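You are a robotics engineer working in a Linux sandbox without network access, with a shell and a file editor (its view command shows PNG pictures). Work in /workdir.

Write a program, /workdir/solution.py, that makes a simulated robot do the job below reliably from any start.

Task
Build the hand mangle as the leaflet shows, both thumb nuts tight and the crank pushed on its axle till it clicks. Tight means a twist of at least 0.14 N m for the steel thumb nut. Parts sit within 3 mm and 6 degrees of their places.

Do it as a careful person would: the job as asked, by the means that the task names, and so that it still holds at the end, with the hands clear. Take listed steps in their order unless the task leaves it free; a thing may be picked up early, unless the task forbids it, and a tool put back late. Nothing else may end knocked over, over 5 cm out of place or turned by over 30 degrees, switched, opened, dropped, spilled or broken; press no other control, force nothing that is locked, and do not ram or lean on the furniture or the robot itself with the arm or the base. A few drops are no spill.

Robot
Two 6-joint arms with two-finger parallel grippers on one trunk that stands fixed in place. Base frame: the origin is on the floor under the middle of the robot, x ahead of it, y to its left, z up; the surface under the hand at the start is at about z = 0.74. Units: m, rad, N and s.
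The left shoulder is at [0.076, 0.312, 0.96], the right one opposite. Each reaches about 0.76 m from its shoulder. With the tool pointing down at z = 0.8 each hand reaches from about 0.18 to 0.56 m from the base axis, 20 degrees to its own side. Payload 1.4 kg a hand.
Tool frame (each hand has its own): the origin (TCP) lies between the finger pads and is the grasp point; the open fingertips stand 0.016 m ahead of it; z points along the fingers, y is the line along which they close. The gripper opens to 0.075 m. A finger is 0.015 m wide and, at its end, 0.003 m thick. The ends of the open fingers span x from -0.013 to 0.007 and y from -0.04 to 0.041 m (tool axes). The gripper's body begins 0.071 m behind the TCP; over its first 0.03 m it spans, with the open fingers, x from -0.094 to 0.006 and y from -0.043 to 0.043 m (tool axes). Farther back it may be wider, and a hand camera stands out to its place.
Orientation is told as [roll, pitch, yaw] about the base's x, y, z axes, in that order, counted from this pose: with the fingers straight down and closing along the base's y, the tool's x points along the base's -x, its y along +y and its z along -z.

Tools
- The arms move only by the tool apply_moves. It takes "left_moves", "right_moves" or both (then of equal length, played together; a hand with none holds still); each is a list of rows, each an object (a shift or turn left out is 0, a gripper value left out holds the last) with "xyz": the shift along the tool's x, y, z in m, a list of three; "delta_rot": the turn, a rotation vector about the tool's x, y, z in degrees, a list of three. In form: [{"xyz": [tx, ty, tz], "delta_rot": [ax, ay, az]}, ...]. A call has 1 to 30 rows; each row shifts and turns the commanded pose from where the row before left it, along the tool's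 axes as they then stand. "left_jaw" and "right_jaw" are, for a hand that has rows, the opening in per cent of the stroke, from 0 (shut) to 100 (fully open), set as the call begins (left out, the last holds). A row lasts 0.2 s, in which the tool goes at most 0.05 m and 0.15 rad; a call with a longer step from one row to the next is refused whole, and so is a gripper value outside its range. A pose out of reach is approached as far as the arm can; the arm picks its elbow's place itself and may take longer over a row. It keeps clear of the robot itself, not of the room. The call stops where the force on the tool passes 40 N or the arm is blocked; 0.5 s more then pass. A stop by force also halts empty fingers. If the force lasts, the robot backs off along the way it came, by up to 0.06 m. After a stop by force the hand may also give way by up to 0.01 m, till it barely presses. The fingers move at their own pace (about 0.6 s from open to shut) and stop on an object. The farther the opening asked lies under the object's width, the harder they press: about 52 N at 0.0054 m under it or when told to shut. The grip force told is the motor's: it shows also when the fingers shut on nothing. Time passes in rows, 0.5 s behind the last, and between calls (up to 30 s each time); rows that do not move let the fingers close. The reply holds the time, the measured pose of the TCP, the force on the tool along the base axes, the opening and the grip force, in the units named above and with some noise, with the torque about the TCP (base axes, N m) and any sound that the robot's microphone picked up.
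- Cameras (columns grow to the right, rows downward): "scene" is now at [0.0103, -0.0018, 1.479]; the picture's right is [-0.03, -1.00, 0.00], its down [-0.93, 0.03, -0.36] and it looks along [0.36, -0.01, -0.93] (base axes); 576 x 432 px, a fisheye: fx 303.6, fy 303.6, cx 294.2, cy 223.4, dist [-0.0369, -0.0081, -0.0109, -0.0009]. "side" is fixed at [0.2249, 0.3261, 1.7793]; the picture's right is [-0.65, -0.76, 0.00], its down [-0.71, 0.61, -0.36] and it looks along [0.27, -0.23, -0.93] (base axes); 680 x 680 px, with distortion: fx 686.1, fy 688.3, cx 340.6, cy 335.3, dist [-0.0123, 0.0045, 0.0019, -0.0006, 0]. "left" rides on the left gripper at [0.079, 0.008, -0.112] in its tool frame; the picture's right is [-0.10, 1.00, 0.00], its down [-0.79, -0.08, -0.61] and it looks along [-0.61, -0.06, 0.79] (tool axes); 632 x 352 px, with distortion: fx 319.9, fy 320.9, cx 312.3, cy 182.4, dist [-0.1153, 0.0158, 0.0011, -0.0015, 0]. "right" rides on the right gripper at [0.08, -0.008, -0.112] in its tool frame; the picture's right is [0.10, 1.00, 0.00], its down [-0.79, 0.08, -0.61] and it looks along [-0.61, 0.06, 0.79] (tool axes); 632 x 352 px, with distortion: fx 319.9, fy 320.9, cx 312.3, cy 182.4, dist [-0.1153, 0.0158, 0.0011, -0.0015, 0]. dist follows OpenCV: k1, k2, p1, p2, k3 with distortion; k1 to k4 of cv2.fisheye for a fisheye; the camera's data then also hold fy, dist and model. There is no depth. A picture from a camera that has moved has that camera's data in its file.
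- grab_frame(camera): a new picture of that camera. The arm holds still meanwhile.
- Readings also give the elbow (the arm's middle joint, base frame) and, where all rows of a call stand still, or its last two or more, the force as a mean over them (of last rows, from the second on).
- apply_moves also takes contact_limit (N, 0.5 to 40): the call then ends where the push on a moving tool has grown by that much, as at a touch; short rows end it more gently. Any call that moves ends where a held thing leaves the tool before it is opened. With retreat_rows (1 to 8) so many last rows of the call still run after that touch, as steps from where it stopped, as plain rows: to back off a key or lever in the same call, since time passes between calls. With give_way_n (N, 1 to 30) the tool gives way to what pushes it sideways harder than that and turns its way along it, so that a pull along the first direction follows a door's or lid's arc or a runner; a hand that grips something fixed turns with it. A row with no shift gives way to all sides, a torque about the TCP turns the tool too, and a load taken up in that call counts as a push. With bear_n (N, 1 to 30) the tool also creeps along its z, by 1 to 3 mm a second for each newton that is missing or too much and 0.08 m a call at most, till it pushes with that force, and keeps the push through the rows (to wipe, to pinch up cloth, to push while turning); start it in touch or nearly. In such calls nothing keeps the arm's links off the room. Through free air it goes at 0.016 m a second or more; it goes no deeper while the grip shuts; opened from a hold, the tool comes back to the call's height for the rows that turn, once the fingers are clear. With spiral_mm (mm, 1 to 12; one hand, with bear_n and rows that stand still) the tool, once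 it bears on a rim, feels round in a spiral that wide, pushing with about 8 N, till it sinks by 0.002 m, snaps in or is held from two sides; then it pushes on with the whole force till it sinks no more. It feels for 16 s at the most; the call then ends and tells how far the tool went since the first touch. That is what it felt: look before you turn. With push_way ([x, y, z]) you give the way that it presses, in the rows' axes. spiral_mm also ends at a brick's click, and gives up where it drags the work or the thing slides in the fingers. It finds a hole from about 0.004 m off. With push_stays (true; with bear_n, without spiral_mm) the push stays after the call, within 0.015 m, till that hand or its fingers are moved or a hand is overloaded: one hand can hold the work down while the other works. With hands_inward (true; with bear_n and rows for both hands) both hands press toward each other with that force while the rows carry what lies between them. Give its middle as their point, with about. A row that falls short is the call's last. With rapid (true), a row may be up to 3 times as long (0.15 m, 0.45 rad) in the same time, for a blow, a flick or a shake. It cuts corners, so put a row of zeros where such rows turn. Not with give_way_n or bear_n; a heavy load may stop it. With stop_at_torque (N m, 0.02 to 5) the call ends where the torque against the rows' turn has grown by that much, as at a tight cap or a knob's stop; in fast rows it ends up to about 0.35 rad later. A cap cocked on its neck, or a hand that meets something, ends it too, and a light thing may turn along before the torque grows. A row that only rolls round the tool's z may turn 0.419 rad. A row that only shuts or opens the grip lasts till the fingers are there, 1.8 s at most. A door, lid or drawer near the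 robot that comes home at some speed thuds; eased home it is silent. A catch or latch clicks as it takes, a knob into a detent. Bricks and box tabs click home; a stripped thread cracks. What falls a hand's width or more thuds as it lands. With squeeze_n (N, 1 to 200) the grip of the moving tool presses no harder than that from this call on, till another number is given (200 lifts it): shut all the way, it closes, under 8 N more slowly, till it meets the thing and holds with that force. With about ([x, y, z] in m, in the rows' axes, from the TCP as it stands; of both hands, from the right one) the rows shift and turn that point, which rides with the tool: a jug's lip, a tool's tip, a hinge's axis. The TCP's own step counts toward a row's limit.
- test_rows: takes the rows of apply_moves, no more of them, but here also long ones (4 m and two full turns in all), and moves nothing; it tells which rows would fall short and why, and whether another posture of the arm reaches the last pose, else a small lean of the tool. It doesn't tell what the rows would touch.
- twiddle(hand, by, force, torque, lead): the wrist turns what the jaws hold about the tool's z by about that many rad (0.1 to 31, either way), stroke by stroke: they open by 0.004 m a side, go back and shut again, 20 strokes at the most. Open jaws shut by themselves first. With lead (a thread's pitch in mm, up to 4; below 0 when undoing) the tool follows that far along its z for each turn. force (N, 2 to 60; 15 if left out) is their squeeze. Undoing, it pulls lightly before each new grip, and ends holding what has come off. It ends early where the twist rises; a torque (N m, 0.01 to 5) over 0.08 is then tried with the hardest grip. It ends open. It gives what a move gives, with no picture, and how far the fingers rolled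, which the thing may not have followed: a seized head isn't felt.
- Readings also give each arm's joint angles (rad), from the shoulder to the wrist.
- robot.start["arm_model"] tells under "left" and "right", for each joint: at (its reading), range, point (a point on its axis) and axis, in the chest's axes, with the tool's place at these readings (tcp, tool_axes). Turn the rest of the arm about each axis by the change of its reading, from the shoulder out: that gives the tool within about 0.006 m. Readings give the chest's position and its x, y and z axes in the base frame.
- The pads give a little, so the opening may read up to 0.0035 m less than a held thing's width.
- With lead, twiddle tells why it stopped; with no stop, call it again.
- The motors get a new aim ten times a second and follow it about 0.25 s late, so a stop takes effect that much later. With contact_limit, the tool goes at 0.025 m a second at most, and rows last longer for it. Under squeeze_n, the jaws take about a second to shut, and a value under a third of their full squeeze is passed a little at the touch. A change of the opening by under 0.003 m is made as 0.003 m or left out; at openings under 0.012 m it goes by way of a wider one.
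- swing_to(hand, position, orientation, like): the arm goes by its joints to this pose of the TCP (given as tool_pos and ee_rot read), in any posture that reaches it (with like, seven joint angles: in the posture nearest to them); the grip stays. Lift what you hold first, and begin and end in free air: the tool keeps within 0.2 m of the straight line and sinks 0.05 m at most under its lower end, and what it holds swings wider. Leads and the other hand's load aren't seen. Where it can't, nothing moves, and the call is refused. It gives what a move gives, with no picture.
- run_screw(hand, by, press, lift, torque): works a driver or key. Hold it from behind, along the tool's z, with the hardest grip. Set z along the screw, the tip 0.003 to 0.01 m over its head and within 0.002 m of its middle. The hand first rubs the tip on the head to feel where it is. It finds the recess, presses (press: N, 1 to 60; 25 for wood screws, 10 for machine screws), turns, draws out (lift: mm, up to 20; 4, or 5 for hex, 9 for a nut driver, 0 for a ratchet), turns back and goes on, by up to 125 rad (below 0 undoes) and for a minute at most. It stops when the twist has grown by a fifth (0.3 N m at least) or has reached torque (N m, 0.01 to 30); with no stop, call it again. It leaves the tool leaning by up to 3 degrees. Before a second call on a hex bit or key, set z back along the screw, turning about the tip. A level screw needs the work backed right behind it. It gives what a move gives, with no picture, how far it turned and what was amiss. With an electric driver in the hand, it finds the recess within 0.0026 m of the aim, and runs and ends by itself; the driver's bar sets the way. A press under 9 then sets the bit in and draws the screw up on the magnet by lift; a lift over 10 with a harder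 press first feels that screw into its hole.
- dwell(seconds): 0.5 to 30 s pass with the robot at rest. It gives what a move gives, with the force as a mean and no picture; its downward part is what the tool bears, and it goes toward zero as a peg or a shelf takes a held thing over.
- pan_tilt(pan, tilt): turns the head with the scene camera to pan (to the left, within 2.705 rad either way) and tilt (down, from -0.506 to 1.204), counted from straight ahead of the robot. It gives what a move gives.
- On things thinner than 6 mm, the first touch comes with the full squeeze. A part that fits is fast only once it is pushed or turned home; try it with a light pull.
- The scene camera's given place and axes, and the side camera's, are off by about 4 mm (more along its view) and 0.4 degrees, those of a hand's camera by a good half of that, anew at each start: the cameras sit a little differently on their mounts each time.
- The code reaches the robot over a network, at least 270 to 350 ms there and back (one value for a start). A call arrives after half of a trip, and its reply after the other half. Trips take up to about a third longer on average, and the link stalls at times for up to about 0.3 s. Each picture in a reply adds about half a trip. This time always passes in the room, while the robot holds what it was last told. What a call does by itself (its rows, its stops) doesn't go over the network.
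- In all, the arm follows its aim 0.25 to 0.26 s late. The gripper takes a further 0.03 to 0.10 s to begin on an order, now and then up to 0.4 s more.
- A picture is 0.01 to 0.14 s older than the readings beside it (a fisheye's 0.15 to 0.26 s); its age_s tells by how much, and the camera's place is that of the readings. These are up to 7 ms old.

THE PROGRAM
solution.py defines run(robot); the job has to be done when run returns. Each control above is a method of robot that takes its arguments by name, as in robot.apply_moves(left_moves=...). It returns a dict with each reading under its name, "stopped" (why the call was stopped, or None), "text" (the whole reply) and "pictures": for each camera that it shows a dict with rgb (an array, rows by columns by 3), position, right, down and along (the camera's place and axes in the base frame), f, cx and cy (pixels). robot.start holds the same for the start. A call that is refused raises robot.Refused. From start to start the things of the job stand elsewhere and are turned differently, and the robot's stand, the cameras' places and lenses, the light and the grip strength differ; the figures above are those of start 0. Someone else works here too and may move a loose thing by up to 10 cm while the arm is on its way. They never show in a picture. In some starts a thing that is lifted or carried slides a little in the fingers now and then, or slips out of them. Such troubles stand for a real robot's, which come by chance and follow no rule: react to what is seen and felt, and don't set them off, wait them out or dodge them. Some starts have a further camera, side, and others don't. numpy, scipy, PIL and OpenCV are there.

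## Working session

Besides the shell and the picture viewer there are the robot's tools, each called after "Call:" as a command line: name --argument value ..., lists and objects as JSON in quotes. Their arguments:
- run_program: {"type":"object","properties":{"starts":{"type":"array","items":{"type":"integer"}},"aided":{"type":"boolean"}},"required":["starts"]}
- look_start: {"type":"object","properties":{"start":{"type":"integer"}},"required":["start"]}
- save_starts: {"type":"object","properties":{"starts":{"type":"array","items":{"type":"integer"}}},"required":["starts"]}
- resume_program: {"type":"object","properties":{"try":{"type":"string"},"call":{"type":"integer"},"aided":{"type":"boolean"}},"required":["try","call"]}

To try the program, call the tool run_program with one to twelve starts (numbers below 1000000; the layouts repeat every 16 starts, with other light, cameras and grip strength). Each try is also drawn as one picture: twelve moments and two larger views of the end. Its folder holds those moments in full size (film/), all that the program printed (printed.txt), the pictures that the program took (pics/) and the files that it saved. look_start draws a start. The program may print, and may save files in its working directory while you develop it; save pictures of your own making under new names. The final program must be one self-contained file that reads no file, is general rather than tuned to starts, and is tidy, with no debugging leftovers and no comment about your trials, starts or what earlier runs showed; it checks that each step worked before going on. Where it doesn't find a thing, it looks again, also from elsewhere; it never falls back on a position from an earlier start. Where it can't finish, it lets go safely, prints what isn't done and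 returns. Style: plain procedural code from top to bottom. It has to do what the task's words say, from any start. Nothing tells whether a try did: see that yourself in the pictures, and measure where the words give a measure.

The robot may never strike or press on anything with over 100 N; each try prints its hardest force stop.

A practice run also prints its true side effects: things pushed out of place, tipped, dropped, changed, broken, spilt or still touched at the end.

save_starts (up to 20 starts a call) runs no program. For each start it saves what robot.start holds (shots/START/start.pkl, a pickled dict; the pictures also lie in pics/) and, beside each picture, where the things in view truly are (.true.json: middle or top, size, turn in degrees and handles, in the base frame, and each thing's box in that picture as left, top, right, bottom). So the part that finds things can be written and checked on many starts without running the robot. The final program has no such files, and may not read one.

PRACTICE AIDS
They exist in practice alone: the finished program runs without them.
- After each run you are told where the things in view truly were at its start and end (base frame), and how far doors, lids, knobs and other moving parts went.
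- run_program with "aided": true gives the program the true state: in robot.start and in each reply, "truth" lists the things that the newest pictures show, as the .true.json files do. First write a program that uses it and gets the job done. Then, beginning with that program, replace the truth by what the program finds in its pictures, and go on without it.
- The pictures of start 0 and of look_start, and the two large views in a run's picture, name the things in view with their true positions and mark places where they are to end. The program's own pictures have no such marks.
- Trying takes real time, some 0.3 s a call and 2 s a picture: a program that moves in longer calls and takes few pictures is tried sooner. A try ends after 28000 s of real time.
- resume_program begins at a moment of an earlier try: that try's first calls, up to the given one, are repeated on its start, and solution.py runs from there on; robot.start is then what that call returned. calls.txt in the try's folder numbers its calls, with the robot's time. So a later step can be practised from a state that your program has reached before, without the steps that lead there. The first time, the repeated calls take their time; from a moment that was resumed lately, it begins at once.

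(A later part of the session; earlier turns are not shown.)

```bash
cd /workdir; cat src/h_handling.py src/i_pressing.py src/i_screwing.py
```

```text
# ---------------------------------------------------------------- taking hold and letting go

SQUEEZE = dict(buffer=5)
SLIDE = np.array([4, .5, 4, 40, 150, 40]) * 1e-3


def hover(robot, hand, T, width):
    """Brings the open fingers just before the tool pose T, and looks."""
    world['intent'] = hand, T
    q, room = joints(hand, T @ shift(np.outer([.05, .043, .036], -EZ)))
    travel(robot, hand, q[np.minimum(room, .03).argmax()])
    glide(robot, hand, run_up(hand, T @ at(z=-28), T[:3, 2], .012), **jaw(hand, width + OPEN_WIDER))
    look(robot, hand)


def come_to(robot, hand, name, plan):
    """Brings the open fingers round a thing. Tells whether the thing was there as planned."""
    planned, V = own_pose(name), shape_of(name)['V']
    hover(robot, hand, planned @ plan['take'], plan['width'])
    if name not in things or np.linalg.norm(move(own_pose(name), V) - move(planned, V), axis=1).max() > .006:
        return False
    arrive(robot, hand, own_pose(name) @ plan['take'])
    return True


def pick(robot, name, plan):
    """Grips a thing and lifts it. Tells whether it is held."""
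    hand, arm = plan['hand'], arms[plan['hand']]
    if not come_to(robot, hand, name, plan):
        return False
    lying = own_pose(name) @ plan['take'] @ inv(plan['grasp'])
    set_jaws(robot, hand, 0, 10 if KINDS[name] in SQUEEZE else 6, strict=False, squeeze_n=SQUEEZE.get(KINDS[name], 200))
    album.clear()
    if not -.003 - .004 * (KINDS[name] in SQUEEZE) < arm['opening'] - plan['width'] < .002:
        if arm['opening'] < .002:
            world['misses'].append((KINDS[name], middle(name)))
        shun()
        let_go(robot, hand, plan['width'] + OPEN_WIDER)
        del things[name]
        return False
    # the pads centre the thing and square it up; along them it stays where it was
    off = untwist(inv(tool(hand)) @ lying @ plan['grasp']) * [1, 0, 1, 0, 1, 0]
    put(name, twist(off) @ inv(plan['grasp']), np.array([1, .6, 1, 15, 30, 15]) * 1e-3, hand)
    arm.update(grip=arm['opening'], origin=dict(plan, goal=tool(hand), rest=lying))
    withdraw(robot, hand, name, .035)
    return True


def let_go(robot, hand, opening):
    """Opens the fingers without a jerk and draws back along them until they are clear."""
    play(robot, {hand: between([arms[hand]['aim'], relax(hand)], [.5, 1])}, strict=False)
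    set_jaws(robot, hand, opening, strict=False)
    name = held(hand)
    if name:
        put(name, where(name), spread(2, 30))
    T = tool(hand) @ shift(np.outer([*np.arange(.035, .1, .01), .028, .02], -EZ))
    room = np.minimum(clearance(T, hand_balls(opening), obstacles(hand), .012), joints(hand, T)[1])
    straight(robot, hand, T[room.argmax()], .007)
    album.clear()


def check_grip(robot, name, eyes):
    """Looks at a held thing, which may have slid in the fingers. Tells whether it looks as it should."""
    arm = arms[things[name]['hand']]
    if arm['opening'] < .6 * arm['grip']:
        raise Stopped('slipped out')
    unsettle(name, np.array([1.2, .1, 1.2, 3, 20, 3]) * 1e-3)
    match, amount = confirm([look(robot, hand) for hand in eyes], name, SLIDE)
    return match > .25 or amount < 15


def carrying(name, poses, near, axis=None):
    """The tool pose, as like the one given as can be, that brings a held thing to one of the poses.
    The thing may be turned about its axis."""
    options = poses @ inv(own_pose(name))
    best = (options[:, :3, :3] * near[:3, :3]).sum((1, 2)).argmax()
    if axis is None:
        return options[best]
    angle = untwist(near @ inv(options[best]))[3:] @ poses[best, :3, :3] @ axis
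    return poses[best] @ turn(axis, angle) @ inv(own_pose(name))


def lay_down(robot, name, plan):
    """Sets a held thing down at its planned place."""
    hand, kind = plan['hand'], KINDS[name]
    poses = plan['goal'] @ inv(plan['grasp']) @ SYMMETRY[kind]
    world['intent'] = hand, plan['goal']
    travel(robot, hand, joints(hand, at(z=35) @ carrying(name, poses, plan['goal'], AXIS.get(kind)))[0])
    check_grip(robot, name, [hand])
    T = carrying(name, poses, plan['goal'], AXIS.get(kind))
    glide(robot, hand, run_up(hand, at(z=9) @ T, -EZ, .012))
    straight(robot, hand, at(z=-1.5) @ T, .003)
    if miss(hand, T, PINCH_AT * EZ)[2] > .005:
        raise Stopped('does not come down')
    off = untwist(where(name) @ inv(T @ own_pose(name)))[5] * EZ
    there = about(middle(name), spin(off)) @ shift((middle(name) - move(T @ own_pose(name), shape_of(name)['mid'])) * [1, 1, 0])
    let_go(robot, hand, plan['width'] + OPEN_WIDER)
    put(name, there @ plan['rest'], spread(2, 2 / shape_of(name)['radius']) * ON_FLAT)
    look(robot, hand)


def restage(robot, name, step, later=None):
    """Lays a thing down anew, better for the step. Tells whether there was a way to."""
    plan = staging_plan(name, step, later)
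    if plan and pick(robot, name, plan):
        lay_down(robot, name, plan)
        world['staged'].append(plan['label'])
    return plan is not None


def free_hands(robot, anywhere):
    """After a stop: draws the hands back, and lays down what one still holds, at need anywhere."""
    note(robot.dwell(seconds=.6))
    album.clear()
    for hand in sorted(SIDE, key=lambda hand: bool(held(hand))):
        arm, name = arms[hand], held(hand)
        if name and arm['opening'] < .6 * arm['grip']:
            world['last'][name] = grounded(KINDS[name], where(name))
            del things[name]
        elif name and anywhere:
            T = shift(np.outer(np.arange(0, .4, .003), -EZ)) @ tool(hand)
            straight(robot, hand, T[np.argmax(clearance(T, laden_balls(hand), obstacles(hand)) < .003)])
            let_go(robot, hand, arm['opening'] + OPEN_WIDER)
        elif name:
            withdraw(robot, hand, name)
            lay_down(robot, name, putting_plan(name))
        elif arm['adrift'] or arm['busy']:
            let_go(robot, hand, arm['opening'] + RELEASE_WIDER)
        arm['busy'] = False


def withdraw(robot, hand, name, least=.01):
    """Takes a held thing straight out of the guides that it may be in."""
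    back = -way_in(KINDS[name]) if middle(name)[2] > .04 else EZ
    lifts = np.arange(least, .17, .01)
    gaps = clearance(shift(np.outer(lifts, back)) @ where(name), balls(SKIN[KINDS[name]], 0), surroundings([name]))
    straight(robot, hand, shift(back * lifts[np.argmax(gaps > .008)]) @ tool(hand), .008)


# ---------------------------------------------------------------- moving the board

def drag_board(robot, goal, tolerance):
    """Moves the board by its jigs until the robot stands at goal on it. Tells whether it got there."""
    for hand, arm in arms.items():
        plan = handle_plan(hand, stand() @ inv(goal))
        hover(robot, hand, plan['take'], plan['width'])
        arrive(robot, hand, at(z=-1.5) @ plan['take'])
        arm['busy'] = True
        set_jaws(robot, hand, 0, 4, squeeze_n=200)
        if not -.003 < arm['opening'] - plan['width'] < .002:
            raise Stopped('no hold on the board')
    grips, pulls = {hand: tool(hand) for hand in SIDE}, dict.fromkeys(SIDE, 5.)
    for _ in range(30):
        if board_error(goal) < tolerance or any(arm['opening'] < .02 for arm in arms.values()):
            break
        haul(robot, grips, twist(untwist(stand() @ inv(goal)) * min(1, .015 / board_error(goal)) * [1, 1, 0, 0, 0, 1]), pulls)
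    play(robot, {hand: between([arms[hand]['aim'], relax(hand)], [.25, .5, .75, 1]) for hand in SIDE}, strict=False)
    follow_board(grips)
    world['failed'].clear()
    for hand, arm in arms.items():
        let_go(robot, hand, arm['opening'] + OPEN_WIDER)
    for hand, arm in arms.items():
        arm['busy'] = False
        look(robot, hand)
    return board_error(goal) < 2 * tolerance


def haul(robot, grips, step, pulls):
    """Moves the gripped board by one step, learning the pull that this takes. Pulling upward too eases the friction."""
    ways = {hand: unit((step @ T - T)[:3, 3]) for hand, T in grips.items()}
    play_together(robot, {hand: pushing(hand, step @ grips[hand], pulls[hand] * ways[hand] + (pulls[hand] + 2) * EZ, PINCH_AT * EZ, .004)
                          for hand in SIDE})
    for hand in SIDE:
        pulls[hand] = np.clip(pulls[hand] - 80 * miss(hand, step @ grips[hand], PINCH_AT * EZ) @ ways[hand], 0, 13)
    follow_board(grips)


def follow_board(grips):
    """Reckons where the board is from the two hands that hold it."""
    holds, tips = (move(np.array(poses), PINCH_AT * EZ) * [1, 1, 0] for poses in ([*grips.values()], [tool(hand) for hand in SIDE]))
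    swing = about(holds.mean(0), bend(unit(holds[1] - holds[0]), unit(tips[1] - tips[0])))
    world['stand'] = inv(shift((tips - holds).mean(0)) @ swing) @ stand()
    world['X'][SLOT['stand']] = 0
    loosen('stand', np.array([1.5, 1.5, 0, 0, 0, 4]) * 1e-3)


def board_error(goal):
    """How far the mangle's base is from where it would be with the robot standing at goal."""
    ends = np.array([[0, .13, 0], [0, -.13, 0]])
    return np.linalg.norm((move(stand() @ inv(goal), ends) - ends)[:, :2], axis=1).max()


# ---------------------------------------------------------------- pressing with the fingertips

TIP = 16 * MM * EZ


def poke_pose(hand, point, way, force):
    """The best tool pose for the shut fingertips to press on a point."""
    a, b, roll = grid(np.arange(-40, 41, 10), np.arange(-40, 41, 10), np.arange(0, 360, 30)).T * DEG
    T = shift(point) @ bend(EZ, way + 1e-6 * EX) @ spin(np.c_[a, b, 0 * a]) @ turn(EZ, roll) @ shift(-TIP)
    score = ease(hand, np.stack([shift(-way * back) @ T for back in (.008, .04)], 1), np.zeros((len(T), 2)), obstacles(hand))
    q = joints(hand, T, False)[0]
    lead = pressing(hand, q, force * way, TIP)
    score = together(score) - 3 * np.abs(lead).max(1) - .3 * np.hypot(a, b) - .1 * q[:, 5] ** 2 - .3 * (q[:, 4] - np.pi / 2) ** 2
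    return T[score.argmax()]


def poke(robot, hand, point, way, force):
    """Brings the shut fingertips just before a point, to press on it. Returns the tool's pose at the touch."""
    T = poke_pose(hand, point, way, force)
    world['intent'] = hand, shift(-way * .008) @ T
    travel(robot, hand, joints(hand, shift(-way * .04) @ T)[0])
    for _ in range(3):
        glide(robot, hand, run_up(hand, shift(-way * .009) @ T, way, .012), **jaw(hand, 0))
        look(robot, hand)
        if np.linalg.norm(np.cross(miss(hand, T, TIP), way)) < .002:
            break
    arms[hand]['busy'] = True
    return T


def back_off(robot, ways):
    """Eases the hands' push and draws them back against their ways."""
    play(robot, {hand: between([arms[hand]['aim'], relax(hand)], [.2, .4, .6, .8, 1]) for hand in ways}, strict=False)
    for hand, way in ways.items():
        straight(robot, hand, shift(-way * .035) @ tool(hand), .007)
        arms[hand]['busy'] = False


def make_room(robot, side):
    """Pushes the upper roller by its axle away from a side, to leave room there for the flange of a bearing."""
    name, hand, way = 'upper_roller', 'left' if side > 0 else 'right', -side * EY
    end = max(telling_points(name), key=lambda point: point[1] * side)
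    point = move(own_pose(name), end)
    wanted = (move(own_pose('base') @ things[name]['seat'], end) - point) @ way + .0025
    T = poke(robot, hand, point, way, 6)
    for force in (0, 2, 4, 6):
        play(robot, {hand: pushing(hand, shift(way * wanted) @ T, force * way, TIP)})
        pushed = miss(hand, T, TIP) @ way
        if pushed > wanted - .001:
            break
    back_off(robot, {hand: way})
    put(name, shift(way * np.clip(pushed, 0, max(wanted - .0025, 0) + .001)) @ own_pose(name), np.array([.5, 2, .5, 5, 5, 5]) * 1e-3, seat=things[name]['seat'])
    jolt(1)


def press_crank(robot):
    """Presses the crank along its axle while the left hand backs the mangle up. Tells whether it clicked."""
    ways = dict(left=-EY, right=EY)
    points = dict(left=move(own_pose('base'), np.array([-18, STUD_Y + 7.8, 82]) * MM), right=move(own_pose('crank'), -21 * MM * EY))
    limits = dict(left=.009, right=(own_pose('base') @ things['crank']['seat'] - own_pose('crank'))[1, 3] + .011)
    touches = {hand: poke(robot, hand, points[hand], ways[hand], 25) for hand in SIDE}
    for force in (0, *range(2, 36, 3)):
        forces, paths = dict(left=max(force - 10, 0), right=force), {}
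        for hand, way in ways.items():
            reached = miss(hand, touches[hand], TIP) @ way
            paths[hand] = pushing(hand, shift(way * max(reached + .002, 0)) @ touches[hand], forces[hand] * way, TIP)
        play_together(robot, paths)
        if world['clicks'] or any(miss(hand, touches[hand], TIP) @ way > limits[hand] for hand, way in ways.items()):
            break
    back_off(robot, ways)
    jolt(1.5)
    unsettle('crank', np.array([1, 4, 1, 20, 100, 20]) * 1e-3)
    if not sits(robot, 'crank', ['right'], np.array([2, 4, 2, 40, 100, 40]) * 1e-3) and not world['clicks']:
        things['crank']['seat'] = None
    return world['clicks'] > 0


# ---------------------------------------------------------------- the thumb nuts

LEAD = 1 * MM / (2 * np.pi)
TIGHT = .22
NOTCH = 2 * np.pi / 48
NUT_GRIP = at(z=13) @ DOWN @ turn(EY, -14 * DEG) @ shift(-PINCH_AT * EZ)  # the wrist stands over the stud


def wind(robot, hand, centre, sense):
    """Turns a held nut about its stud, clockwise for sense 1, as far as the wrist goes, pressing it down lightly."""
    angles = np.arange(1, 30 if sense > 0 else 16) * NOTCH
    path, room = joints(hand, about(centre, turn(-EZ * sense, angles)) @ tool(hand))
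    path = path[np.minimum.accumulate(room + (angles < .2)) > .08]
    play(robot, {hand: ahead_of(hand, path)[0] + pressing(hand, path, -2.5 * EZ)})


def start_thread(robot, step, plan):
    """Turns a nut back to find the thread, and then on."""
    park(robot, OTHER[plan['hand']])
    for sense in (-1, 1):
        wind(robot, plan['hand'], seat_of(step)[:3, 3], sense)
    plan.update(goal=tool(plan['hand']), eyes=[plan['hand']])


def nut_height(name):
    """How far a nut is above its seat."""
    return own_pose(name)[2, 3] - things[name]['seat'][2, 3]


def stroke_poses(hand, name):
    """The tool poses of the longest clockwise stroke that a hand can make on a nut."""
    centre = (own_pose('base') @ things[name]['seat'])[:3, 3] + max(nut_height(name), 0) * EZ
    T = shift(centre) @ turn(-EZ, np.arange(48) * NOTCH) @ NUT_GRIP
    q, room = joints(hand, T)
    order = np.argsort(-SIDE[hand] * q[:, 5])
    runs = np.split(order, np.flatnonzero(np.diff(room[order] > .08)) + 1)
    return T[max(runs, key=lambda run: len(run) * (room[run[0]] > .08))]


def stroke(robot, hand, name, fine):
    """One stroke on a nut: a long one under a light grip, or a short slow one under a firm grip.
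    Returns how far it turned, and whether the twist rose to that of a tight nut."""
    arm = arms[hand]
    path = joints(hand, stroke_poses(hand, name))[0]
    now, first = np.abs(path[:, 5] - arm['q'][5]).argmin(), fine * (len(path) // 2)
    glide(robot, hand, between(path, np.linspace(now, first, abs(now - first) + 2)))
    set_jaws(robot, hand, 0, 4, squeeze_n=30 if fine else 16)
    if not .019 < arm['opening'] < .027:
        things[name]['seat'] = None
        raise Stopped('no nut between the fingers')
    path, began, resisted = between(path, first + np.linspace(0, 2.6, 29)) if fine else path[1:], arm['q'][5], False
    press = pressing(hand, path, -2 * EZ * (nut_height(name) > .005))
    press[-3:] = 0
    try:
        play(robot, {hand: ahead_of(hand, path)[0] + press}, stop_at_torque=TIGHT)
    except Stopped as stop:
        if any(word in str(stop) for word in ('held back', 'blocked', 'passed its limit')):
            raise
        resisted = True
    turned = abs(arm['q'][5] - began)
    if not resisted:
        play(robot, {hand: [relax(hand)]})
    set_jaws(robot, hand, .024 + OPEN_WIDER)
    regain_aim(robot, hand)
    sunk = np.clip(turned * LEAD, 0, max(nut_height(name), 0))
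    put(name, shift(-sunk * EZ) @ own_pose(name), np.array([.5, .5, .7, 10, 10, 10]) * 1e-3, seat=things[name]['seat'])
    return turned, resisted


def tighten(robot, name):
    """Runs a nut down and turns it till it is tight. Tells whether it is."""
    hand = 'left' if middle(name)[1] > 0 else 'right'
    T = stroke_poses(hand, name)
    hover(robot, hand, T[len(T) // 2], .024)
    T = stroke_poses(hand, name)
    arms[hand]['busy'] = True
    arrive(robot, hand, T[len(T) // 2])
    fine, total = nut_height(name) < .002 and name in world['run_down'], 0
    for count in range(26):
        turned, resisted = stroke(robot, hand, name, fine)
        total += turned
        if fine and resisted:
            break
        fine = resisted or not fine and total > 45
        if count % 3 == 2:
            jolt(.5)
            look(robot, hand)
    let_go(robot, hand, .024 + OPEN_WIDER)
    arms[hand]['busy'] = False
    jolt(.7)
    for other in built_in():
        if KINDS[other] in ('bar', 'buffer', 'nut'):
            unsettle(other, np.array([.3, .3, 1.5, 15, 15, 3]) * 1e-3)
    confirm([look(robot, hand)], name, np.array([1, 1, 4, 20, 20, 20]) * 1e-3)
    if total > 1:  # this may have eased the other nut
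        world['tight'].clear()
    if fine and resisted and nut_height(name) < .0035:
        world['tight'].add(name)
        world['run_down'].add(name)
    return name in world['tight']
```

```bash
cd /workdir; cat src/j_building.py src/k_run.py; sed -n 70,84p src/e_moving.py
```

```text
# ---------------------------------------------------------------- putting a part in its seat

GUIDE = dict(lower_bearing='frame', lower_roller='lower_bearing', upper_roller='frame', upper_bearing='frame',
             buffer='upper_bearing', crank='upper_roller')
GIVE = .12 * MM  # how far the readings run on for each newton of push
LEAN_IN = dict(pan=4 * DEG, upper_bearing=7 * DEG)  # parts whose edges are not chamfered enter with one edge first
NUDGES = grid(np.arange(-14, 15), np.arange(-14, 15)) * .3 * MM


def seat_of(step):
    """The step's seat, shifted as the parts that guide it are."""
    kind, seat = SEATS[step][0], own_pose('base') @ SEATS[step][1]
    shifts = []
    for name in built_in():
        nominal = own_pose('base') @ things[name]['seat']
        if KINDS[name] == GUIDE.get(kind) and nominal[1, 3] * seat[1, 3] > -.002:
            V = move(nominal, shape_of(name)['V'])
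            point = np.clip(seat[:3, 3], V.min(0), V.max(0))
            shifts.append(move(own_pose(name) @ inv(nominal), point) - point)
    return shift(np.mean(shifts or [np.zeros(3)], axis=0) * [1, 1, kind == 'crank']) @ seat


def seating(name, step, plan, gap=0):
    """The tool pose at which the held part is so far before its seat; a leaning part has its low edge nearer the middle."""
    kind = KINDS[name]
    T = carrying(name, seat_poses(kind, seat_of(step)), plan['goal'], EY if kind == 'crank' else AXIS.get(kind))
    lean = about(seat_of(step)[:3, 3], turn(EY, plan['lean']))
    return shift(-way_in(kind) * gap - np.sign(plan['lean']) * .003 * EX) @ lean @ T


def leading_points(name, T):
    """The points of a held part, in the tool, that lead when the tool is at T."""
    kind = KINDS[name]
    V = move(own_pose(name), shape_of(name)['V'])
    ahead = move(T, V) @ way_in(kind)
    return V[ahead > ahead.max() - .008]


def gap_left(name, step, plan):
    T = seating(name, step, plan)
    return -miss(plan['hand'], T, leading_points(name, T)).mean(0) @ way_in(KINDS[name])


def waiting_pose(name, step, plan):
    """A roomy place from which the held part can come before its guides."""
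    hand, kind = plan['hand'], KINDS[name]
    offsets = grid([0, -.008, .008], [.026, .04, .055, .07]) @ [EX, -way_in(kind)]
    T = shift(offsets) @ seating(name, step, plan, ENTRY[kind] * MM)
    room = np.minimum(joints(hand, T, False)[1], .05)
    return T[(clearance(T, laden_balls(hand), obstacles(hand), .022) + room - .05 * np.abs(offsets).sum(1)).argmax()]


def watch(robot, name, step, plan):
    """Has the free hand look on from where it stays out of the way. Returns the hands that see the part."""
    hand, other = plan['hand'], OTHER[plan['hand']]
    entry, seated = seating(name, step, plan, ENTRY[KINDS[name]] * MM), seating(name, step, plan, plan['drop'])
    stations = joints(hand, np.array([tool(hand), entry, seated, seated @ at(z=-60)]))[0]
    target = move((entry + seated) / 2 @ own_pose(name), shape_of(name)['mid'])
    score, q = vantage(other, name, target, insight(imagined(hand, tool(hand)), name),
                       obstacles(other) + [body for q in stations for body in arm_zone(hand, q)])
    if score < 5:
        return [hand]
    look_from(robot, other, q)
    return [hand, other]


def line_up(robot, name, step, plan, nudge):
    """Brings the held part just before its guides, again and again until the pictures show it in line.
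    Returns how far it is off the way to its seat."""
    hand, way = plan['hand'], way_in(KINDS[name])

    def in_line(tolerance):
        T = seating(name, step, plan)
        return np.linalg.norm(np.cross(miss(hand, T, leading_points(name, T)) - nudge, way), axis=1).max() < tolerance * MM

    for count in range(4):
        for again in range(3):
            glide(robot, hand, run_up(hand, shift(nudge) @ seating(name, step, plan, (ENTRY[KINDS[name]] + 6) * MM), way, .012))
            if in_line(.6 + .2 * (count + again)):
                break
        if not check_grip(robot, name, plan['eyes']):
            raise Stopped('the part does not look right')
        if in_line(.8 + .25 * count):
            break
    T = seating(name, step, plan)
    return miss(hand, T, leading_points(name, T)).mean(0)


def best_lean(name, step, plan):
    """Toward which side a part had best lean as it enters; 0 if it need not, or cannot."""
    kind = KINDS[name]
    if kind not in LEAN_IN:
        return 0
    leans = np.array(BOTH) * LEAN_IN[kind]
    T = np.array([[seating(name, step, dict(plan, lean=lean), (ENTRY[kind] + gap) * MM) for gap in (-3, 20)] for lean in leans])
    score = ease(plan['hand'], T, np.full((2, 2), plan['width']), surroundings([name]))
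    return leans[(score - .1 * strain(plan['hand'], T[:, 0])).argmax()] * (score.max() > 0)


def slide_in(robot, name, step, plan):
    """Sets a leaning part on the rim of its guide, slides it till its low edge meets the guide's wall, and rights it."""
    hand, entry, side = plan['hand'], ENTRY[KINDS[name]] * MM, np.sign(plan['lean']) * EX
    point = leading_points(name, tool(hand)).mean(0)
    play(robot, {hand: pushing(hand, at(z=-(gap_left(name, step, plan) - entry) / MM - 1) @ tool(hand), -1.5 * EZ, point, .002)})
    play(robot, {hand: pushing(hand, shift(.005 * side) @ tool(hand), 2 * side - 2 * EZ, point, .001)})
    plan['lean'] = 0
    T = seating(name, step, plan, min(gap_left(name, step, plan), entry - .002))
    play(robot, {hand: pushing(hand, T, side - 2.5 * EZ, point, .003)})


def sink(robot, name, step, plan, end):
    """Moves the held part into its guides, pressing where it sticks. Returns how far from end it stays."""
    hand, way = plan['hand'], way_in(KINDS[name])
    entry, force, gap = ENTRY[KINDS[name]] * MM, 0, gap_left(name, step, plan)
    least, more = gap, 1.5 if KINDS[name] in SQUEEZE else 4
    for _ in range(20):
        inside = gap < entry - .004
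        if gap < end + .001 or force > (3 if inside else 1) * more:
            break
        advance = .001 if force else min(gap - end + .001, .03 if inside else gap - entry + .007)
        T = seating(name, step, plan, gap - advance) if inside else shift(way * advance) @ tool(hand)
        play(robot, {hand: pushing(hand, T, force * way, leading_points(name, T).mean(0))})
        gap = gap_left(name, step, plan)
        progress, least = least - gap, min(least, gap)
        force = 0 if progress > (.002 if force else advance - .003 - .3 * advance * inside) and progress > .001 else force + more
    return gap - end + GIVE * force


def insert(robot, name, step, plan):
    """Brings a held part into its guides, as far as the fingers can follow. Where it does not go in,
    the next try is at the likeliest place left."""
    hand, kind = plan['hand'], KINDS[name]
    way, entry = way_in(kind), ENTRY[kind] * MM
    across = np.array([EX, np.cross(EX, way)])
    fits = np.exp(-(np.linalg.norm(NUDGES[:, None] - NUDGES, axis=2) / .0012) ** 4)
    chance = np.exp(-.5 * (NUDGES ** 2).sum(1) / .0013 ** 2)
    world['intent'] = hand, plan['goal']
    travel(robot, hand, joints(hand, waiting_pose(name, step, plan))[0])
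    plan['eyes'] = watch(robot, name, step, plan)
    world['intent'] = hand, plan['goal']
    check_grip(robot, name, plan['eyes'])
    jams = 0
    for count in range(8):
        score, drop = seat_ease(hand, kind, seating(name, step, plan)[None], np.array([plan['width']]), surroundings([name]))
        if score[0] < -.7:
            raise Stopped('the part has slid too far')
        end = plan['drop'] = drop[0]
        plan['lean'] = best_lean(name, step, plan) if count % 3 < 2 else 0
        off = across @ line_up(robot, name, step, plan, NUDGES[(fits @ chance).argmax()] @ across)
        if plan['lean']:
            slide_in(robot, name, step, plan)
        left = sink(robot, name, step, plan, end)
        for _ in range(2):
            if .0025 < left < entry - end - .005:
                straight(robot, hand, seating(name, step, plan, min(end + left + .008, entry - .003)), .004)
                jolt(.6)
                check_grip(robot, name, plan['eyes'])
                left = sink(robot, name, step, plan, end)
        if kind in SQUEEZE:
            check_grip(robot, name, plan['eyes'])
            left = gap_left(name, step, plan) - end
        jams += left < entry - end - .005 and kind != 'crank'
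        if left < np.clip(entry - end - .005, .0025, .003 if kind == 'crank' else .005) or jams > 1:
            return True
        chance *= 1 - .8 * fits[np.linalg.norm(NUDGES - off, axis=1).argmin()]
        jolt(.6)
        straight(robot, hand, shift(way * (gap_left(name, step, plan) - entry - .012)) @ tool(hand), .008)
    return False


def displacement(name):
    """How far a built-in part is from its seat, at most. Nuts and crank may still be on their way along stud and axle."""
    V, kind = telling_points(name) * (KINDS[name] != 'crank'), KINDS[name]
    off = move(own_pose(name), V) - move(own_pose('base') @ things[name]['seat'], V)
    leniency = dict(nut=[1, 1, .15], crank=[1, .15, 1], bar=[.8, .8, .6]).get(kind, 1)
    return np.linalg.norm(off * leniency, axis=1).max()


def sits(robot, name, eyes, sigma):
    """Looks whether a part is in its seat, from further places while a doubt is left."""
    pictures = [look(robot, hand) for hand in eyes]
    while True:
        if KINDS[name] == 'crank':
            choose(pictures, name, turns(EY, 36))
            pictures = [digest(pic) for pic in pictures]
        match, amount = confirm(pictures, name, sigma)
        if match > .4 and amount > 15 and displacement(name) < .0025:
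            return True
        if len(pictures) > 3:
            return match > .3 and displacement(name) < .0032
        known = sum(insight(pic, name) for pic in pictures)
        options = {hand: vantage(hand, name, middle(name), known, obstacles(hand)) for hand in SIDE}
        hand = max(options, key=lambda hand: options[hand][0])
        look_from(robot, hand, options[hand][1])
        pictures.append(look(robot, hand))


def release(robot, name, step, plan):
    """Lets a part go in its guides and looks whether it sits."""
    hand, kind = plan['hand'], KINDS[name]
    stays = gap_left(name, step, plan) * (kind in ('nut', 'crank'))
    T = seating(name, step, plan) @ own_pose(name)
    let_go(robot, hand, plan['width'] + RELEASE_WIDER)
    put(name, shift(-way_in(kind) * stays) @ T, spread(1, 15), seat=SEATS[step][1] @ inv(seat_of(step)) @ T)
    jolt(.6)
    if not sits(robot, name, plan['eyes'], np.array([2, 2, 3 + plan['drop'] / MM / 2, 60, 60, 60]) * 1e-3):
        things[name]['seat'] = None
    return things[name]['seat'] is not None


def next_part(robot, step):
    """The part for a step, if it can be found: of two, the one that lies more to the seat's side."""
    kind, seat = SEATS[step]
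    names = [name for name in KINDS if KINDS[name] == kind and name not in built_in()]
    found = [name for name in names if name in things or find(robot, name)]
    return max(found, key=lambda name: middle(name) @ [-.2, np.sign(seat[1, 3]), 0], default=None)


def try_step(robot, step):
    """One attempt at a step of the leaflet. Tells whether it is done."""
    name = next_part(robot, step)
    if name is None:
        return False
    plan = direct_plan(name, step)
    kind, seat = SEATS[step]
    if plan['score'] < .45 and restage(robot, name, step) or plan['score'] < -1:
        return False
    if kind == 'upper_bearing':
        make_room(robot, np.sign(seat[1, 3]))
    if name not in things or not pick(robot, name, plan):
        return False
    world['clicks'] = 0
    if not insert(robot, name, step, plan):
        raise Stopped('does not go in')
    if kind == 'nut':
        start_thread(robot, step, plan)
    return release(robot, name, step, plan)


def check_below(robot, step):
    """Looks whether the parts that a step builds on are still in their seats."""
    kind, seat = SEATS[step]
    below = [other for other, _ in SEATS[:step] if other != kind][-1:]
    for name in built_in():
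        if KINDS[name] in below and things[name]['seat'][1, 3] * seat[1, 3] > -.002:
            if not sits(robot, name, [view(robot, middle(name), .2)['hand']], spread(3, 60)):
                things[name]['seat'] = None
    return True


def in_jig(name):
    return name in JIG_PLACES and np.linalg.norm(middle(name) - move(JIG_PLACES[name], shape_of(name)['mid'])) < .025


def lies_well(name, later):
    """Whether a thing lies flat on the board, where it will ride along and can be taken afterwards."""
    T, (x, y, z) = own_pose(name), middle(name) / MM
    flat = move(T, shape_of(name)['V'])[:, 2].min() > -.002 and np.abs(T[2, :3]).max() > .99
    rolls = KINDS[name] in ('nut', 'buffer') and abs(T[2, 2]) < .9
    inside = BOARD_X[0] + 8 < x < BOARD_X[1] - 12 and BOARD_Y[0] + 8 < y < BOARD_Y[1] - 8
    others = {other for other in loose() if not in_jig(other)}
    in_the_way = any(handle_plan(hand, later, others - {name})['score'] < min(.6, .8 * handle_plan(hand, later, others)['score']) for hand in SIDE)
    return flat and inside and not rolls and not in_the_way and max(pick_table(hand, name, later)[0].max() for hand in SIDE) > .4


def gather(robot, name, later):
    """One attempt to have a thing lie well on the board. Tells whether nothing more is to be done for it."""
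    if name not in things and not find(robot, name) or in_jig(name) or lies_well(name, later):
        return True
    steps = [step for step, (kind, seat) in enumerate(SEATS) if kind == KINDS[name]]
    return not restage(robot, name, steps[-int(middle(name)[1] < 0)], later)


def recover(robot):
    """Frees the hands after a stop, each time in another way."""
    for count in range(7):
        shun()
        with contextlib.suppress(robot.Refused, *TROUBLES):
            return free_hands(robot, count > 3)


def persist(robot, attempts, action, *arguments):
    """Repeats an action until it tells of success."""
    for _ in range(attempts):
        try:
            if action(robot, *arguments):
                return True
        except (robot.Refused, *TROUBLES):
            recover(robot)
    return False


# ---------------------------------------------------------------- the job

WORK = inv(at(420, 28, 751) @ turn(EZ, -6 * DEG))  # where the robot stands on the board while it builds


def clear_away(robot):
    for hand in SIDE:
        park(robot, hand)
    return True


def prepare(robot):
    """Finds the kit, lays the parts so that they ride along, and draws the board within reach. Returns what failed."""
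    play(robot, {hand: between([arm['q'], raised(arm['q'], .1), park_pose(hand)], np.r_[.5, np.linspace(1, 2, 14), 2, 2])
                 for hand, arm in arms.items()})
    if not find_board(robot):
        return 'the work board was not found'
    persist(robot, 2, survey)
    for _ in range(2):
        persist(robot, 2, find_all)
        for name in sorted(loose(), key=lambda name: -shape_of(name)['radius']):
            persist(robot, 6, gather, name, stand() @ inv(WORK))
    if len(things) < len(KINDS):
        return 'not all parts were found'
    world['home'] = stand()
    if not persist(robot, 3, drag_board, WORK, .006):
        return 'the work board could not be drawn within reach'




def next_job():
    """The first thing of the leaflet that is not done: its words, its action and that action's arguments."""
    nuts = sorted((name for name in built_in() if KINDS[name] == 'nut'), key=lambda name: name in world['run_down'])
    for step, (kind, seat) in enumerate(SEATS):
        for name in nuts if kind == 'apron' else []:
            if name not in world['tight']:
                return 'tightening the thumb nut', tighten, name
        if not filling(step):
            return 'putting in the ' + kind.replace('_', ' '), try_step, step
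    return None if world['clicks'] else ('pressing the crank home', press_crank)


def build(robot):
    """Follows the leaflet. Returns what failed."""
    tries = collections.Counter()
    while job := next_job():
        tries[job] += 1
        if tries[job] > 12:
            return job[0] + ' failed; the steps after it are not done'
        if job[1] is try_step and tries[job] in (5, 9):
            persist(robot, 2, check_below, job[2])
        else:
            persist(robot, 1, *job[1:])


def run(robot):
    begin(robot.start)
    failed = prepare(robot) or build(robot)
    if world['home'] is not None and not persist(robot, 3, drag_board, at(x=8) @ world['home'], .012):
        print('The work board is not back in its place.')
    persist(robot, 3, clear_away)
    print(f'Not done: {failed}.' if failed else 'The mangle is built.')
    for body, M in posed:
        some = near(everywhere, move(M, body['V']))
        for c in body['pieces'] if len(some) else ():
            i = near(some, move(M, c['V']))
            gap[i] = np.minimum(gap[i], outside([c], move(inv(M), P[:, i].T)) - radius[i])
    return gap.reshape(np.shape(T)[:-2] + (len(B),)).min(-1)


def luck(hand, T):
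    """For tool poses: 1, but less near those at which something has gone wrong before."""
    factor = np.ones(T.shape[:-2])
    for F in [F for failed, F in world['failed'] if failed == hand]:
        apart = np.linalg.norm((T - F)[..., :3, 3], axis=-1) / .05 + np.linalg.norm((T - F)[..., :3, :3], axis=(-2, -1)) / .6
        factor *= 1 - .8 * np.exp(-apart ** 2)
    return factor
```

```bash
cd /workdir; cat src/d_spotting.py
```

```text
# ---------------------------------------------------------------- spotting things by colour and outline

# Red over green, blue over green and brightness, as logarithms against the board's brown: mean and spread.
COLOURS = dict(
    brown=((0, 0, -.1), (.07, .09, .4)), wood=((-.05, -.14, .5), (.09, .1, .3)), red=((.78, 0, 0), (.2, .16, .6)),
    brass=((.15, -.75, 0), (.16, .27, .6)), black=((-.19, .16, -.9), (.09, .09, .4)),
    steel=((-.24, .18, .4), (.09, .09, .6)), grey=((-.25, .2, .2), (.09, .09, .4)),
    cream=((-.23, .08, .85), (.08, .09, .25)),
    blue=((-.65, .6, 0), (.2, .2, .6)), green=((-.72, -.08, -.3), (.2, .15, .6)))
ON_FLAT = np.array([1, 1, .05, .05, .05, 1])
BEARINGS = unit(np.random.default_rng(0).normal(size=(6000, 3)))
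BEARINGS = BEARINGS[peaks(np.zeros(len(BEARINGS)), BEARINGS, .17, 400)]
templates = {}


def evenly(weights, count):
    total = np.cumsum(weights)
    return np.searchsorted(total, (np.arange(count) + .5) / count * total[-1])


def template(kind):
    """For each bearing: points on the shape's visible edges, on its main colour and just around it, with directions."""
    if kind not in templates:
        body, rng, rows = SHAPES[kind], np.random.default_rng(0), []
        colour, E = body['pieces'][0]['colour'], body['edges']
        faces = np.concatenate([c['faces'] for c in body['pieces'] if c['colour'] == colour])
        normals = np.cross(faces[:, 1] - faces[:, 0], faces[:, 2] - faces[:, 0])
        chosen = evenly(np.linalg.norm(normals, axis=1), 400)
        surface, normals = np.einsum('ni,nij->nj', rng.dirichlet([1, 1, 1], 400), faces[chosen]), unit(normals[chosen])
        normals *= np.sign(outside(body['pieces'], surface + 1e-4 * normals))[:, None]
        cloud = rng.choice(SKIN[kind], 300) + rng.normal(size=(300, 3)) * 4 * MM
        for eye in body['mid'] + .25 * BEARINGS:
            posed = [(body, shift(-eye))]
            i = facing_edges(body, eye)
            i = i[~hidden(E[i, :3] - eye, posed)]
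            i = i[evenly(edge_weight(E[i], eye) * E[i, 14] * np.linalg.norm(np.cross(E[i, 3:6], unit(E[i, :3] - eye)), axis=1), 56)]
            j = evenly(~hidden(surface - eye, posed) * np.abs(normals @ unit(eye - body['mid'])) + 1e-9, 16)
            rows.append(np.vstack([E[i, :3], surface[j], cloud[evenly(~hidden(3 * (cloud - eye), posed), 16)],
                                   E[i, 3:6], unit(E[i, 6:9] + E[i, 9:12]), normals[j]]))
        H = ConvexHull(body['V'])
        sides = np.diff(H.points[H.simplices], axis=1)
        area = np.linalg.norm(np.cross(sides[:, 0], sides[:, 1]), axis=1)
        templates[kind] = dict(points=np.array(rows, np.float32), colour=colour, feet=H.equations[evenly(area, 200), :3],
                               skin=skin(body['pieces'], max(3, body['radius'] / MM / 8)))
    return templates[kind]


def tint(pic, colour):
    """How likely each pixel is to have that colour rather than the board's or the table's."""
    if 'shades' not in pic:
        r, g, b = np.log(cv2.GaussianBlur(np.float32(pic['rgb']), (0, 0), .8) + 10).transpose(2, 0, 1)
        shades = np.dstack([r - g, b - g, (r + g + b) / 3])
        C = move(inv(camera(pic)), grid(np.arange(-240, 95, 10), np.arange(-375, 355, 10), [0]) * MM)
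        C = C[in_picture(pic, C)]
        C = C[~hidden(C, bodies(pic).values())]
        if len(C) > 20:
            world['brown'] = np.median(sample(shades, project(pic, C)), axis=0)
        pic['shades'] = np.float16(shades - world['brown'])
    shades, likely = np.float32(pic['shades']), {}
    for name in {colour, 'brown', 'wood'}:
        mean, sigma = np.float32(COLOURS[name])
        likely[name] = np.exp(np.square(shades - mean) @ (-.5 / sigma ** 2))
    return likely[colour] / (sum(likely.values()) + .02)


def ground_spots(pic):
    """Every other pixel, where its ray meets the work's level, how far off, and whether a part could lie there."""
    if 'spots' not in pic:
        rows, columns = pic['rgb'].shape[:2]
        uv, view = grid(np.arange(0, rows, 2), np.arange(0, columns, 2))[:, ::-1], camera(pic)
        C = np.c_[(uv - [pic['cx'], pic['cy']]) / pic['f'], np.ones(len(uv))]
        for _ in range(6):
            C[:, :2] += (uv - project(pic, C)) / pic['f']
        depth = (view[2, 3] - .01) / np.maximum(-C @ view[2, :3], 1e-3)
        spots = move(view, C * depth[:, None])
        possible = (np.abs(move(inv(table()), spots)[:, :2] + [.025, 0]) < [.285, .56]).all(1) & (depth < .5)
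        possible &= ~hidden(C * depth[:, None], [(dict(pieces=[LEAFLET]), inv(view) @ table())])
        on_board = ground_gaps(move(view, C * (depth * view[2, 3] / (view[2, 3] - .01))[:, None])) < .005
        masks = [cv2.resize(np.uint8(mask.reshape(-1, columns // 2)), (columns, rows)) for mask in (possible, on_board)]
        pic['spots'] = np.int16(uv), np.float32(spots), np.float32(depth), *masks
    return pic['spots']


def unclaimed(pic, colour, but, lying=True):
    """Two maps of a colour's tint where no known shape accounts for it; the second also leaves out the table's."""
    claimed = np.zeros(pic['rgb'].shape[:2], np.uint8)
    alike = dict(steel=('grey', 'cream', 'black'), grey=('steel', 'cream', 'black'), brass=('wood',)).get(colour, ()) + (colour,)
    for name, (body, M) in bodies(pic).items():
        for c in body['pieces'] if name != but and name not in lost() else ():
            C = move(M, np.vstack([c['V'], c['faces'].mean(1)]))
            if (c['colour'] in alike or name not in ('board', *KINDS)) and C[:, 2].min() > 0:
                cv2.fillConvexPoly(claimed, cv2.convexHull(project(pic, C).clip(-4000, 4000).astype(np.int32)), 1)
    possible, on_board = ground_spots(pic)[3:]
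    tinted = tint(pic, colour) * (possible if lying else 1) * (127 - 102 * cv2.dilate(claimed, np.ones((5, 5))))
    return np.pad(np.uint8([tinted, tinted * (on_board if colour == 'wood' else 1)]), ((0, 0), (1, 1), (1, 1)))


def posed_template(pic, kind, M):
    """For poses M in the camera's frame: the template's points, its edges' directions and the points' weights."""
    M = M.astype(np.float32)
    rows = template(kind)['points'][((inv(M)[:, :3, 3] - SHAPES[kind]['mid']) @ BEARINGS.T).argmax(1)]
    rows = rows @ M[:, :3, :3].transpose(0, 2, 1)
    return rows[:, :88] + M[:, None, :3, 3], rows[:, 88:144], lit(rows[:, 144:] @ pic['up'])


def likeness(pic, kind, M, colours, width):
    """For poses M in the camera's frame: how well edges are found, and the colour within and around the shape."""
    C, along, weights = posed_template(pic, kind, M)
    normal = (along * C[:, :56, 2:] - C[:, :56] * along[..., 2:])[..., 1::-1] * np.float32([1, -1])
    uv = project(pic, C)
    return (support(widened(pic, width), direction_bins(normal), uv[:, :56], weights[:, :56] if template(kind)['colour'] in GLOSSY else None),
            support(colours, 0, uv[:, 56:72], weights[:, 56:]), support(colours, 1, uv[:, 72:]))


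def ground_gaps(P):
    """The height of points over table, board or base."""
    x, y = P[..., 0] / MM, P[..., 1] / MM
    on_board = (x > BOARD_X[0]) & (x < BOARD_X[1]) & (y > BOARD_Y[0]) & (y < BOARD_Y[1])
    return P[..., 2] - np.where((x > -75) & (x < 44) & (np.abs(y) < 129), BASE_TOP, np.where(on_board, 0, TABLE_Z)) * MM


def settled(kind, T, eye, points):
    """The poses T moved along the line of sight until they rest on the ground."""
    sight = move(T, SHAPES[kind]['mid']) - eye
    for _ in range(2):
        T = shift(sight * (ground_gaps(move(T, points)).min(1) / np.maximum(-sight[:, 2], .02)).clip(-.5, .5)[:, None]) @ T
    return T


def wobble(kind, T):
    """How far a pose is from resting on points all round its middle (m)."""
    P = move(T, template(kind)['skin'])
    gaps, aside = ground_gaps(P), (P - P.mean(0)) @ turns(EZ, 12)[:, :3, 0].T
    return (np.abs(gaps)[:, None] + .5 * np.maximum(-aside, 0)).min(0).max()


def usual_foot(kind):
    return EX if kind == 'crank' else -EZ


def usualness(kind, T, flat):
    return flat * np.where(T[..., 2, :3] @ usual_foot(kind) < -.99, .12, .05)


def scattered(pic, kind, colours, count, rng):
    """Resting poses drawn where the picture has the shape's colour, and which of them lie flat."""
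    body = SHAPES[kind]
    uv, spots, depth = ground_spots(pic)[:3]
    blobs = np.stack([cv2.blur((.4 * colours[0] + .6 * colours[1]) / 127, (size, size)) for size in (9, 15, 25, 41)])
    weight = blobs[np.digitize(min(body['radius'], .02) * pic['f'] / depth, (12, 20, 32)), uv[:, 1] + 1, uv[:, 0] + 1]
    if weight.max() < .25:
        return None, None
    spots = spots[evenly((weight * (weight > .2)) ** 3 * np.minimum(depth, .5) ** 2, count)]
    flat = rng.random(count) < (.35 if body['radius'] < .03 else .9)
    feet = np.where(flat[:, None], rng.choice(template(kind)['feet'], count), unit(rng.normal(size=(count, 3))))
    feet[flat & (rng.random(count) < .5)] = usual_foot(kind)
    axis = unit(np.cross(feet, -EZ) + 1e-9 * EX)
    R = turn(EZ, rng.uniform(0, 2 * np.pi, count)) @ spin(axis * np.arccos(-feet[:, 2:].clip(-1, 1)))
    anchor = rng.choice(SKIN[kind], count) if body['radius'] > .03 else body['mid']
    return shift(spots) @ R @ shift(-anchor), flat


def scene_of(pic, name, lying=True):
    """A picture made ready for the search for one thing."""
    return dict(pic=pic, kind=KINDS[name], view=camera_on(pic, carrier_of(pic, name), world['X']),
                colours=unclaimed(pic, template(KINDS[name])['colour'], name, lying),
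                others={key: item for key, item in bodies(pic).items() if key not in (name, *lost())})


def bred(scene, T, freedom, rng, resting):
    """Breeds poses, each free along the axes it is given in, toward those that look like the picture."""
    pic, kind, view = scene['pic'], scene['kind'], scene['view']
    body, points = SHAPES[kind], template(kind)['skin']
    points = points[ConvexHull(points).vertices][:60] if resting else None
    for width in (11, 9, 7, 5, 5, 3):
        T = settled(kind, T, view[:3, 3], points) if resting else T
        edges, within, around = np.hstack([likeness(pic, kind, batch, scene['colours'], width)
                                           for batch in np.array_split(inv(view) @ T, len(T) // 500 + 1)])
        score = edges + .4 * within - .3 * around + .4 * usualness(kind, T, freedom[:, 3] == 0)
        mids, size = move(T, body['mid']), body['radius']
        best = peaks(score, np.c_[mids / size, T[:, :3, 2], np.abs(T[:, :3, 0]), freedom[:, 3]], width / 40, 24)
        if width > 3:
            best = np.repeat(best, 50)
            step = width / 3 * np.linalg.norm(mids[best] - view[:3, 3], axis=1)[:, None] / pic['f']
            x = rng.normal(size=(len(best), 6)) * step * np.r_[1, 1, 1, np.ones(3) * 1.5 / size] * freedom[best]
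            x[::50] = 0
            T, freedom = shift(mids[best]) @ twist(x) @ shift(-mids[best]) @ T[best], freedom[best]
    return T[best[:8]], freedom[best[:8]]


def fit_one(scenes, T, sigma):
    """Fits one thing to pictures from the guess T. Returns pose, match and amount."""
    body, guess = SHAPES[scenes[0]['kind']], T
    prior = np.linalg.inv(own_doubt(scenes[0]['kind'], T, sigma))
    for k, reach in enumerate((4, 3, 2, 1.5)):
        poses = [inv(scene['view']) @ T for scene in scenes]
        if k % 2 == 0:
            seen = [visible_edges(scene['pic'], {**scene['others'], 'it': (body, M)}, ['it']) for scene, M in zip(scenes, poses)]
        if not any(seen):
            return T, 0, 0
        terms = [edge_terms(scene['pic'], body, M, edges['it'], reach) for scene, M, edges in zip(scenes, poses, seen) if edges]
        terms, x, off = [np.concatenate(column) for column in zip(*terms)], np.zeros(6), untwist(inv(guess) @ T)
        for _ in range(3):
            H, b, match = edge_evidence(terms, x, reach)
            x = np.linalg.solve(H + prior, b - prior @ off)
        T = T @ twist(x)
    return T, match, terms[3].sum()


def judged(scenes, T, sigma):
    """Fits a thing from the guess T. Returns the pose, a rating (about 1 if it is there) and that rating's weight."""
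    T, match, amount = fit_one(scenes, T, sigma)
    tints, shown = [], []
    for scene in scenes:
        pic, colours = scene['pic'], scene['colours']
        C, along, weights = (part[0] for part in posed_template(pic, scene['kind'], (inv(scene['view']) @ T)[None]))
        uv, clear = project(pic, C), in_picture(pic, C) & ~hidden(C * .97, scene['others'].values())
        tints.append(.4 * support(colours, 0, uv[56:72], weights[56:] * clear[56:72] + 1e-3) -
                     .3 * support(colours, 1, uv[72:], clear[72:] + 1e-3))
        shown.append(clear[:56].mean() + 1e-3)
    return T, match + np.average(tints, weights=shown), max(shown) ** 2 * min(np.sqrt(amount / 60), 1.5)


def spot(scene):
    """The likeliest resting places of a thing in a picture: (rating, pose, spread, bonus for a likely pose)."""
    kind, rng = scene['kind'], np.random.default_rng(0)
    T, flat = scattered(scene['pic'], kind, scene['colours'], 14000, rng)
    if T is None:
        return []
    found = []
    for T, freedom in zip(*bred(scene, T, np.where(flat[:, None], [1, 1, 0, 0, 0, 1], 1.), rng, True)):
        flat = freedom[3] == 0
        sigma = spread(2, 2 / SHAPES[kind]['radius']) * (ON_FLAT if flat else 1)
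        T, rating, weight = judged([scene], T, sigma)
        T = settled(kind, T[None], scene['view'][:3, 3], template(kind)['skin'])[0]
        bonus = usualness(kind, T, flat) - np.clip(30 * (wobble(kind, T) - .0015), 0, .15)
        found.append(((rating + bonus - .7) * weight, T, sigma, bonus))
    return found


def discover(name, pictures):
    """Takes a thing to lie where the pictures speak for it most, if anywhere. Returns the weight of their word."""
    kind, options = KINDS[name], []
    things.pop(name, None)
    scenes = [scene_of(pic, name) for pic in pictures]
    for pic, scene in zip(pictures, scenes):
        if name not in pic:
            pic[name] = spot(scene)
            shrink(pic)
        options += [option for option in pic[name] if option[0] > -.05]
    others = [(ROOM, table())] + [(shape_of(other), own_pose(other)) for other, thing in things.items() if not thing['hand']]
    options = [option for option in options if clearance(option[1], balls(SKIN[kind], 0), others, .001) > -.004 and
               move(inv(table()) @ option[1], SHAPES[kind]['mid'])[0] > TABLE_X * MM]
    if not options:
        return 0
    places = np.array([np.r_[move(T, SHAPES[kind]['mid']) * 50, T[:3, 2], np.abs(T[:3, 0])] for rating, T, sigma, bonus in options])
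    votes = []
    for i in peaks(np.array([option[0] for option in options]), places, .12, 10):
        rating, T, sigma, bonus = options[i]
        fits = [judged([scene], T, sigma / 2) for scene in scenes]
        misses = sum(missed == kind and np.linalg.norm(place - move(T, SHAPES[kind]['mid'])) < .02 for missed, place in world['misses'])
        votes.append((sum((rating + bonus - .7) * weight for fit, rating, weight in fits) - .3 * misses, T, sigma))
    vote, T, sigma = max(votes, key=lambda option: option[0])
    if vote > .05:
        put(name, T, sigma)
    return vote


def retrace(pictures, name, sigma, least_weight=.15, least_rating=.55):
    """Searches round a thing's believed pose for a better one, if enough of it is in view.
    Returns its rating and that rating's weight."""
    thing, T, rng = things[name], own_pose(name), np.random.default_rng(0)
    scenes = [scene_of(pic, name, False) for pic in pictures]
    rating, weight = judged(scenes, T, spread(.3, 3))[1:]
    if weight < least_weight:
        return rating, weight
    trials = about(move(T, shape_of(name)['mid']), twist(rng.normal(size=(5000, 6)) * sigma)) @ T
    freedom = np.tile(sigma / np.repeat([sigma[:3].max(), sigma[3:].max()], 3), (len(trials), 1))
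    fits = [judged(scenes, guess, sigma / 3) for scene in scenes for guess in bred(scene, trials, freedom, rng, False)[0][:4]]
    fit = max(fits, key=lambda fit: fit[1] - (fit[2] < .6 * weight))
    if fit[1] > max(rating + .08, least_rating) and fit[2] > .6 * weight:
        T, rating, weight = fit
        put(name, T, sigma / 5, thing['hand'], thing['seat'])
    return rating, weight


def confirm(pictures, name, sigma):
    """How well pictures show a thing, and on how many edges; if not well, after a search round its pose."""
    before = things[name]
    if any(match < .6 and amount > 5 for match, amount in (pic['matches'].get(name, (0, 0)) for pic in pictures)):
        retrace(pictures, name, sigma)
    if things[name] is not before:
        for pic in pictures:
            digest(pic)
    return agreement({k: pic['matches'].get(name, (0, 0)) for k, pic in enumerate(pictures)}, range(len(pictures)), 0)


def choose(pictures, name, alternatives):
    """Takes a thing to be turned by that one of the alternatives which the pictures show best."""
    scenes, thing = [scene_of(pic, name, False) for pic in pictures], things[name]
    fits = [judged(scenes, T, spread(1.5, 40)) for T in own_pose(name) @ alternatives]
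    put(name, max(fits, key=lambda fit: (fit[1] - .4) * fit[2])[0], spread(1, 20), thing['hand'], thing['seat'])


def loose():
    return [name for name, thing in things.items() if not thing['hand'] and thing['seat'] is None and name != 'base']


def shrink(pic):
    """Drops a picture's maps that are quickly made again."""
    for key in [key for key in pic if key[0] == 'wide']:
        del pic[key]


def look(robot, hand):
    """Takes a picture with a hand and learns from it. A loose thing that is not where it was is sought, or forgotten."""
    pic = digest(take_picture(robot, hand))
    if pic['sound']:
        album[:] = album[-13:] + [pic]
        for name in loose():
            match, amount = pic['matches'].get(name, (1, 0))
            if match < .45 and amount > 12:
                rating, weight = retrace([pic], name, spread(4, 4 / shape_of(name)['radius']) * ON_FLAT, .35, .72)
                if rating < .65 and weight > .5:
                    album[:], T = [pic], own_pose(name)
                    if discover(name, album) < .2:
                        put(name, T, spread(2, 2 / shape_of(name)['radius']) * ON_FLAT)
                        if rating < .45:
                            del things[name]
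    shrink(pic)
    return pic
```

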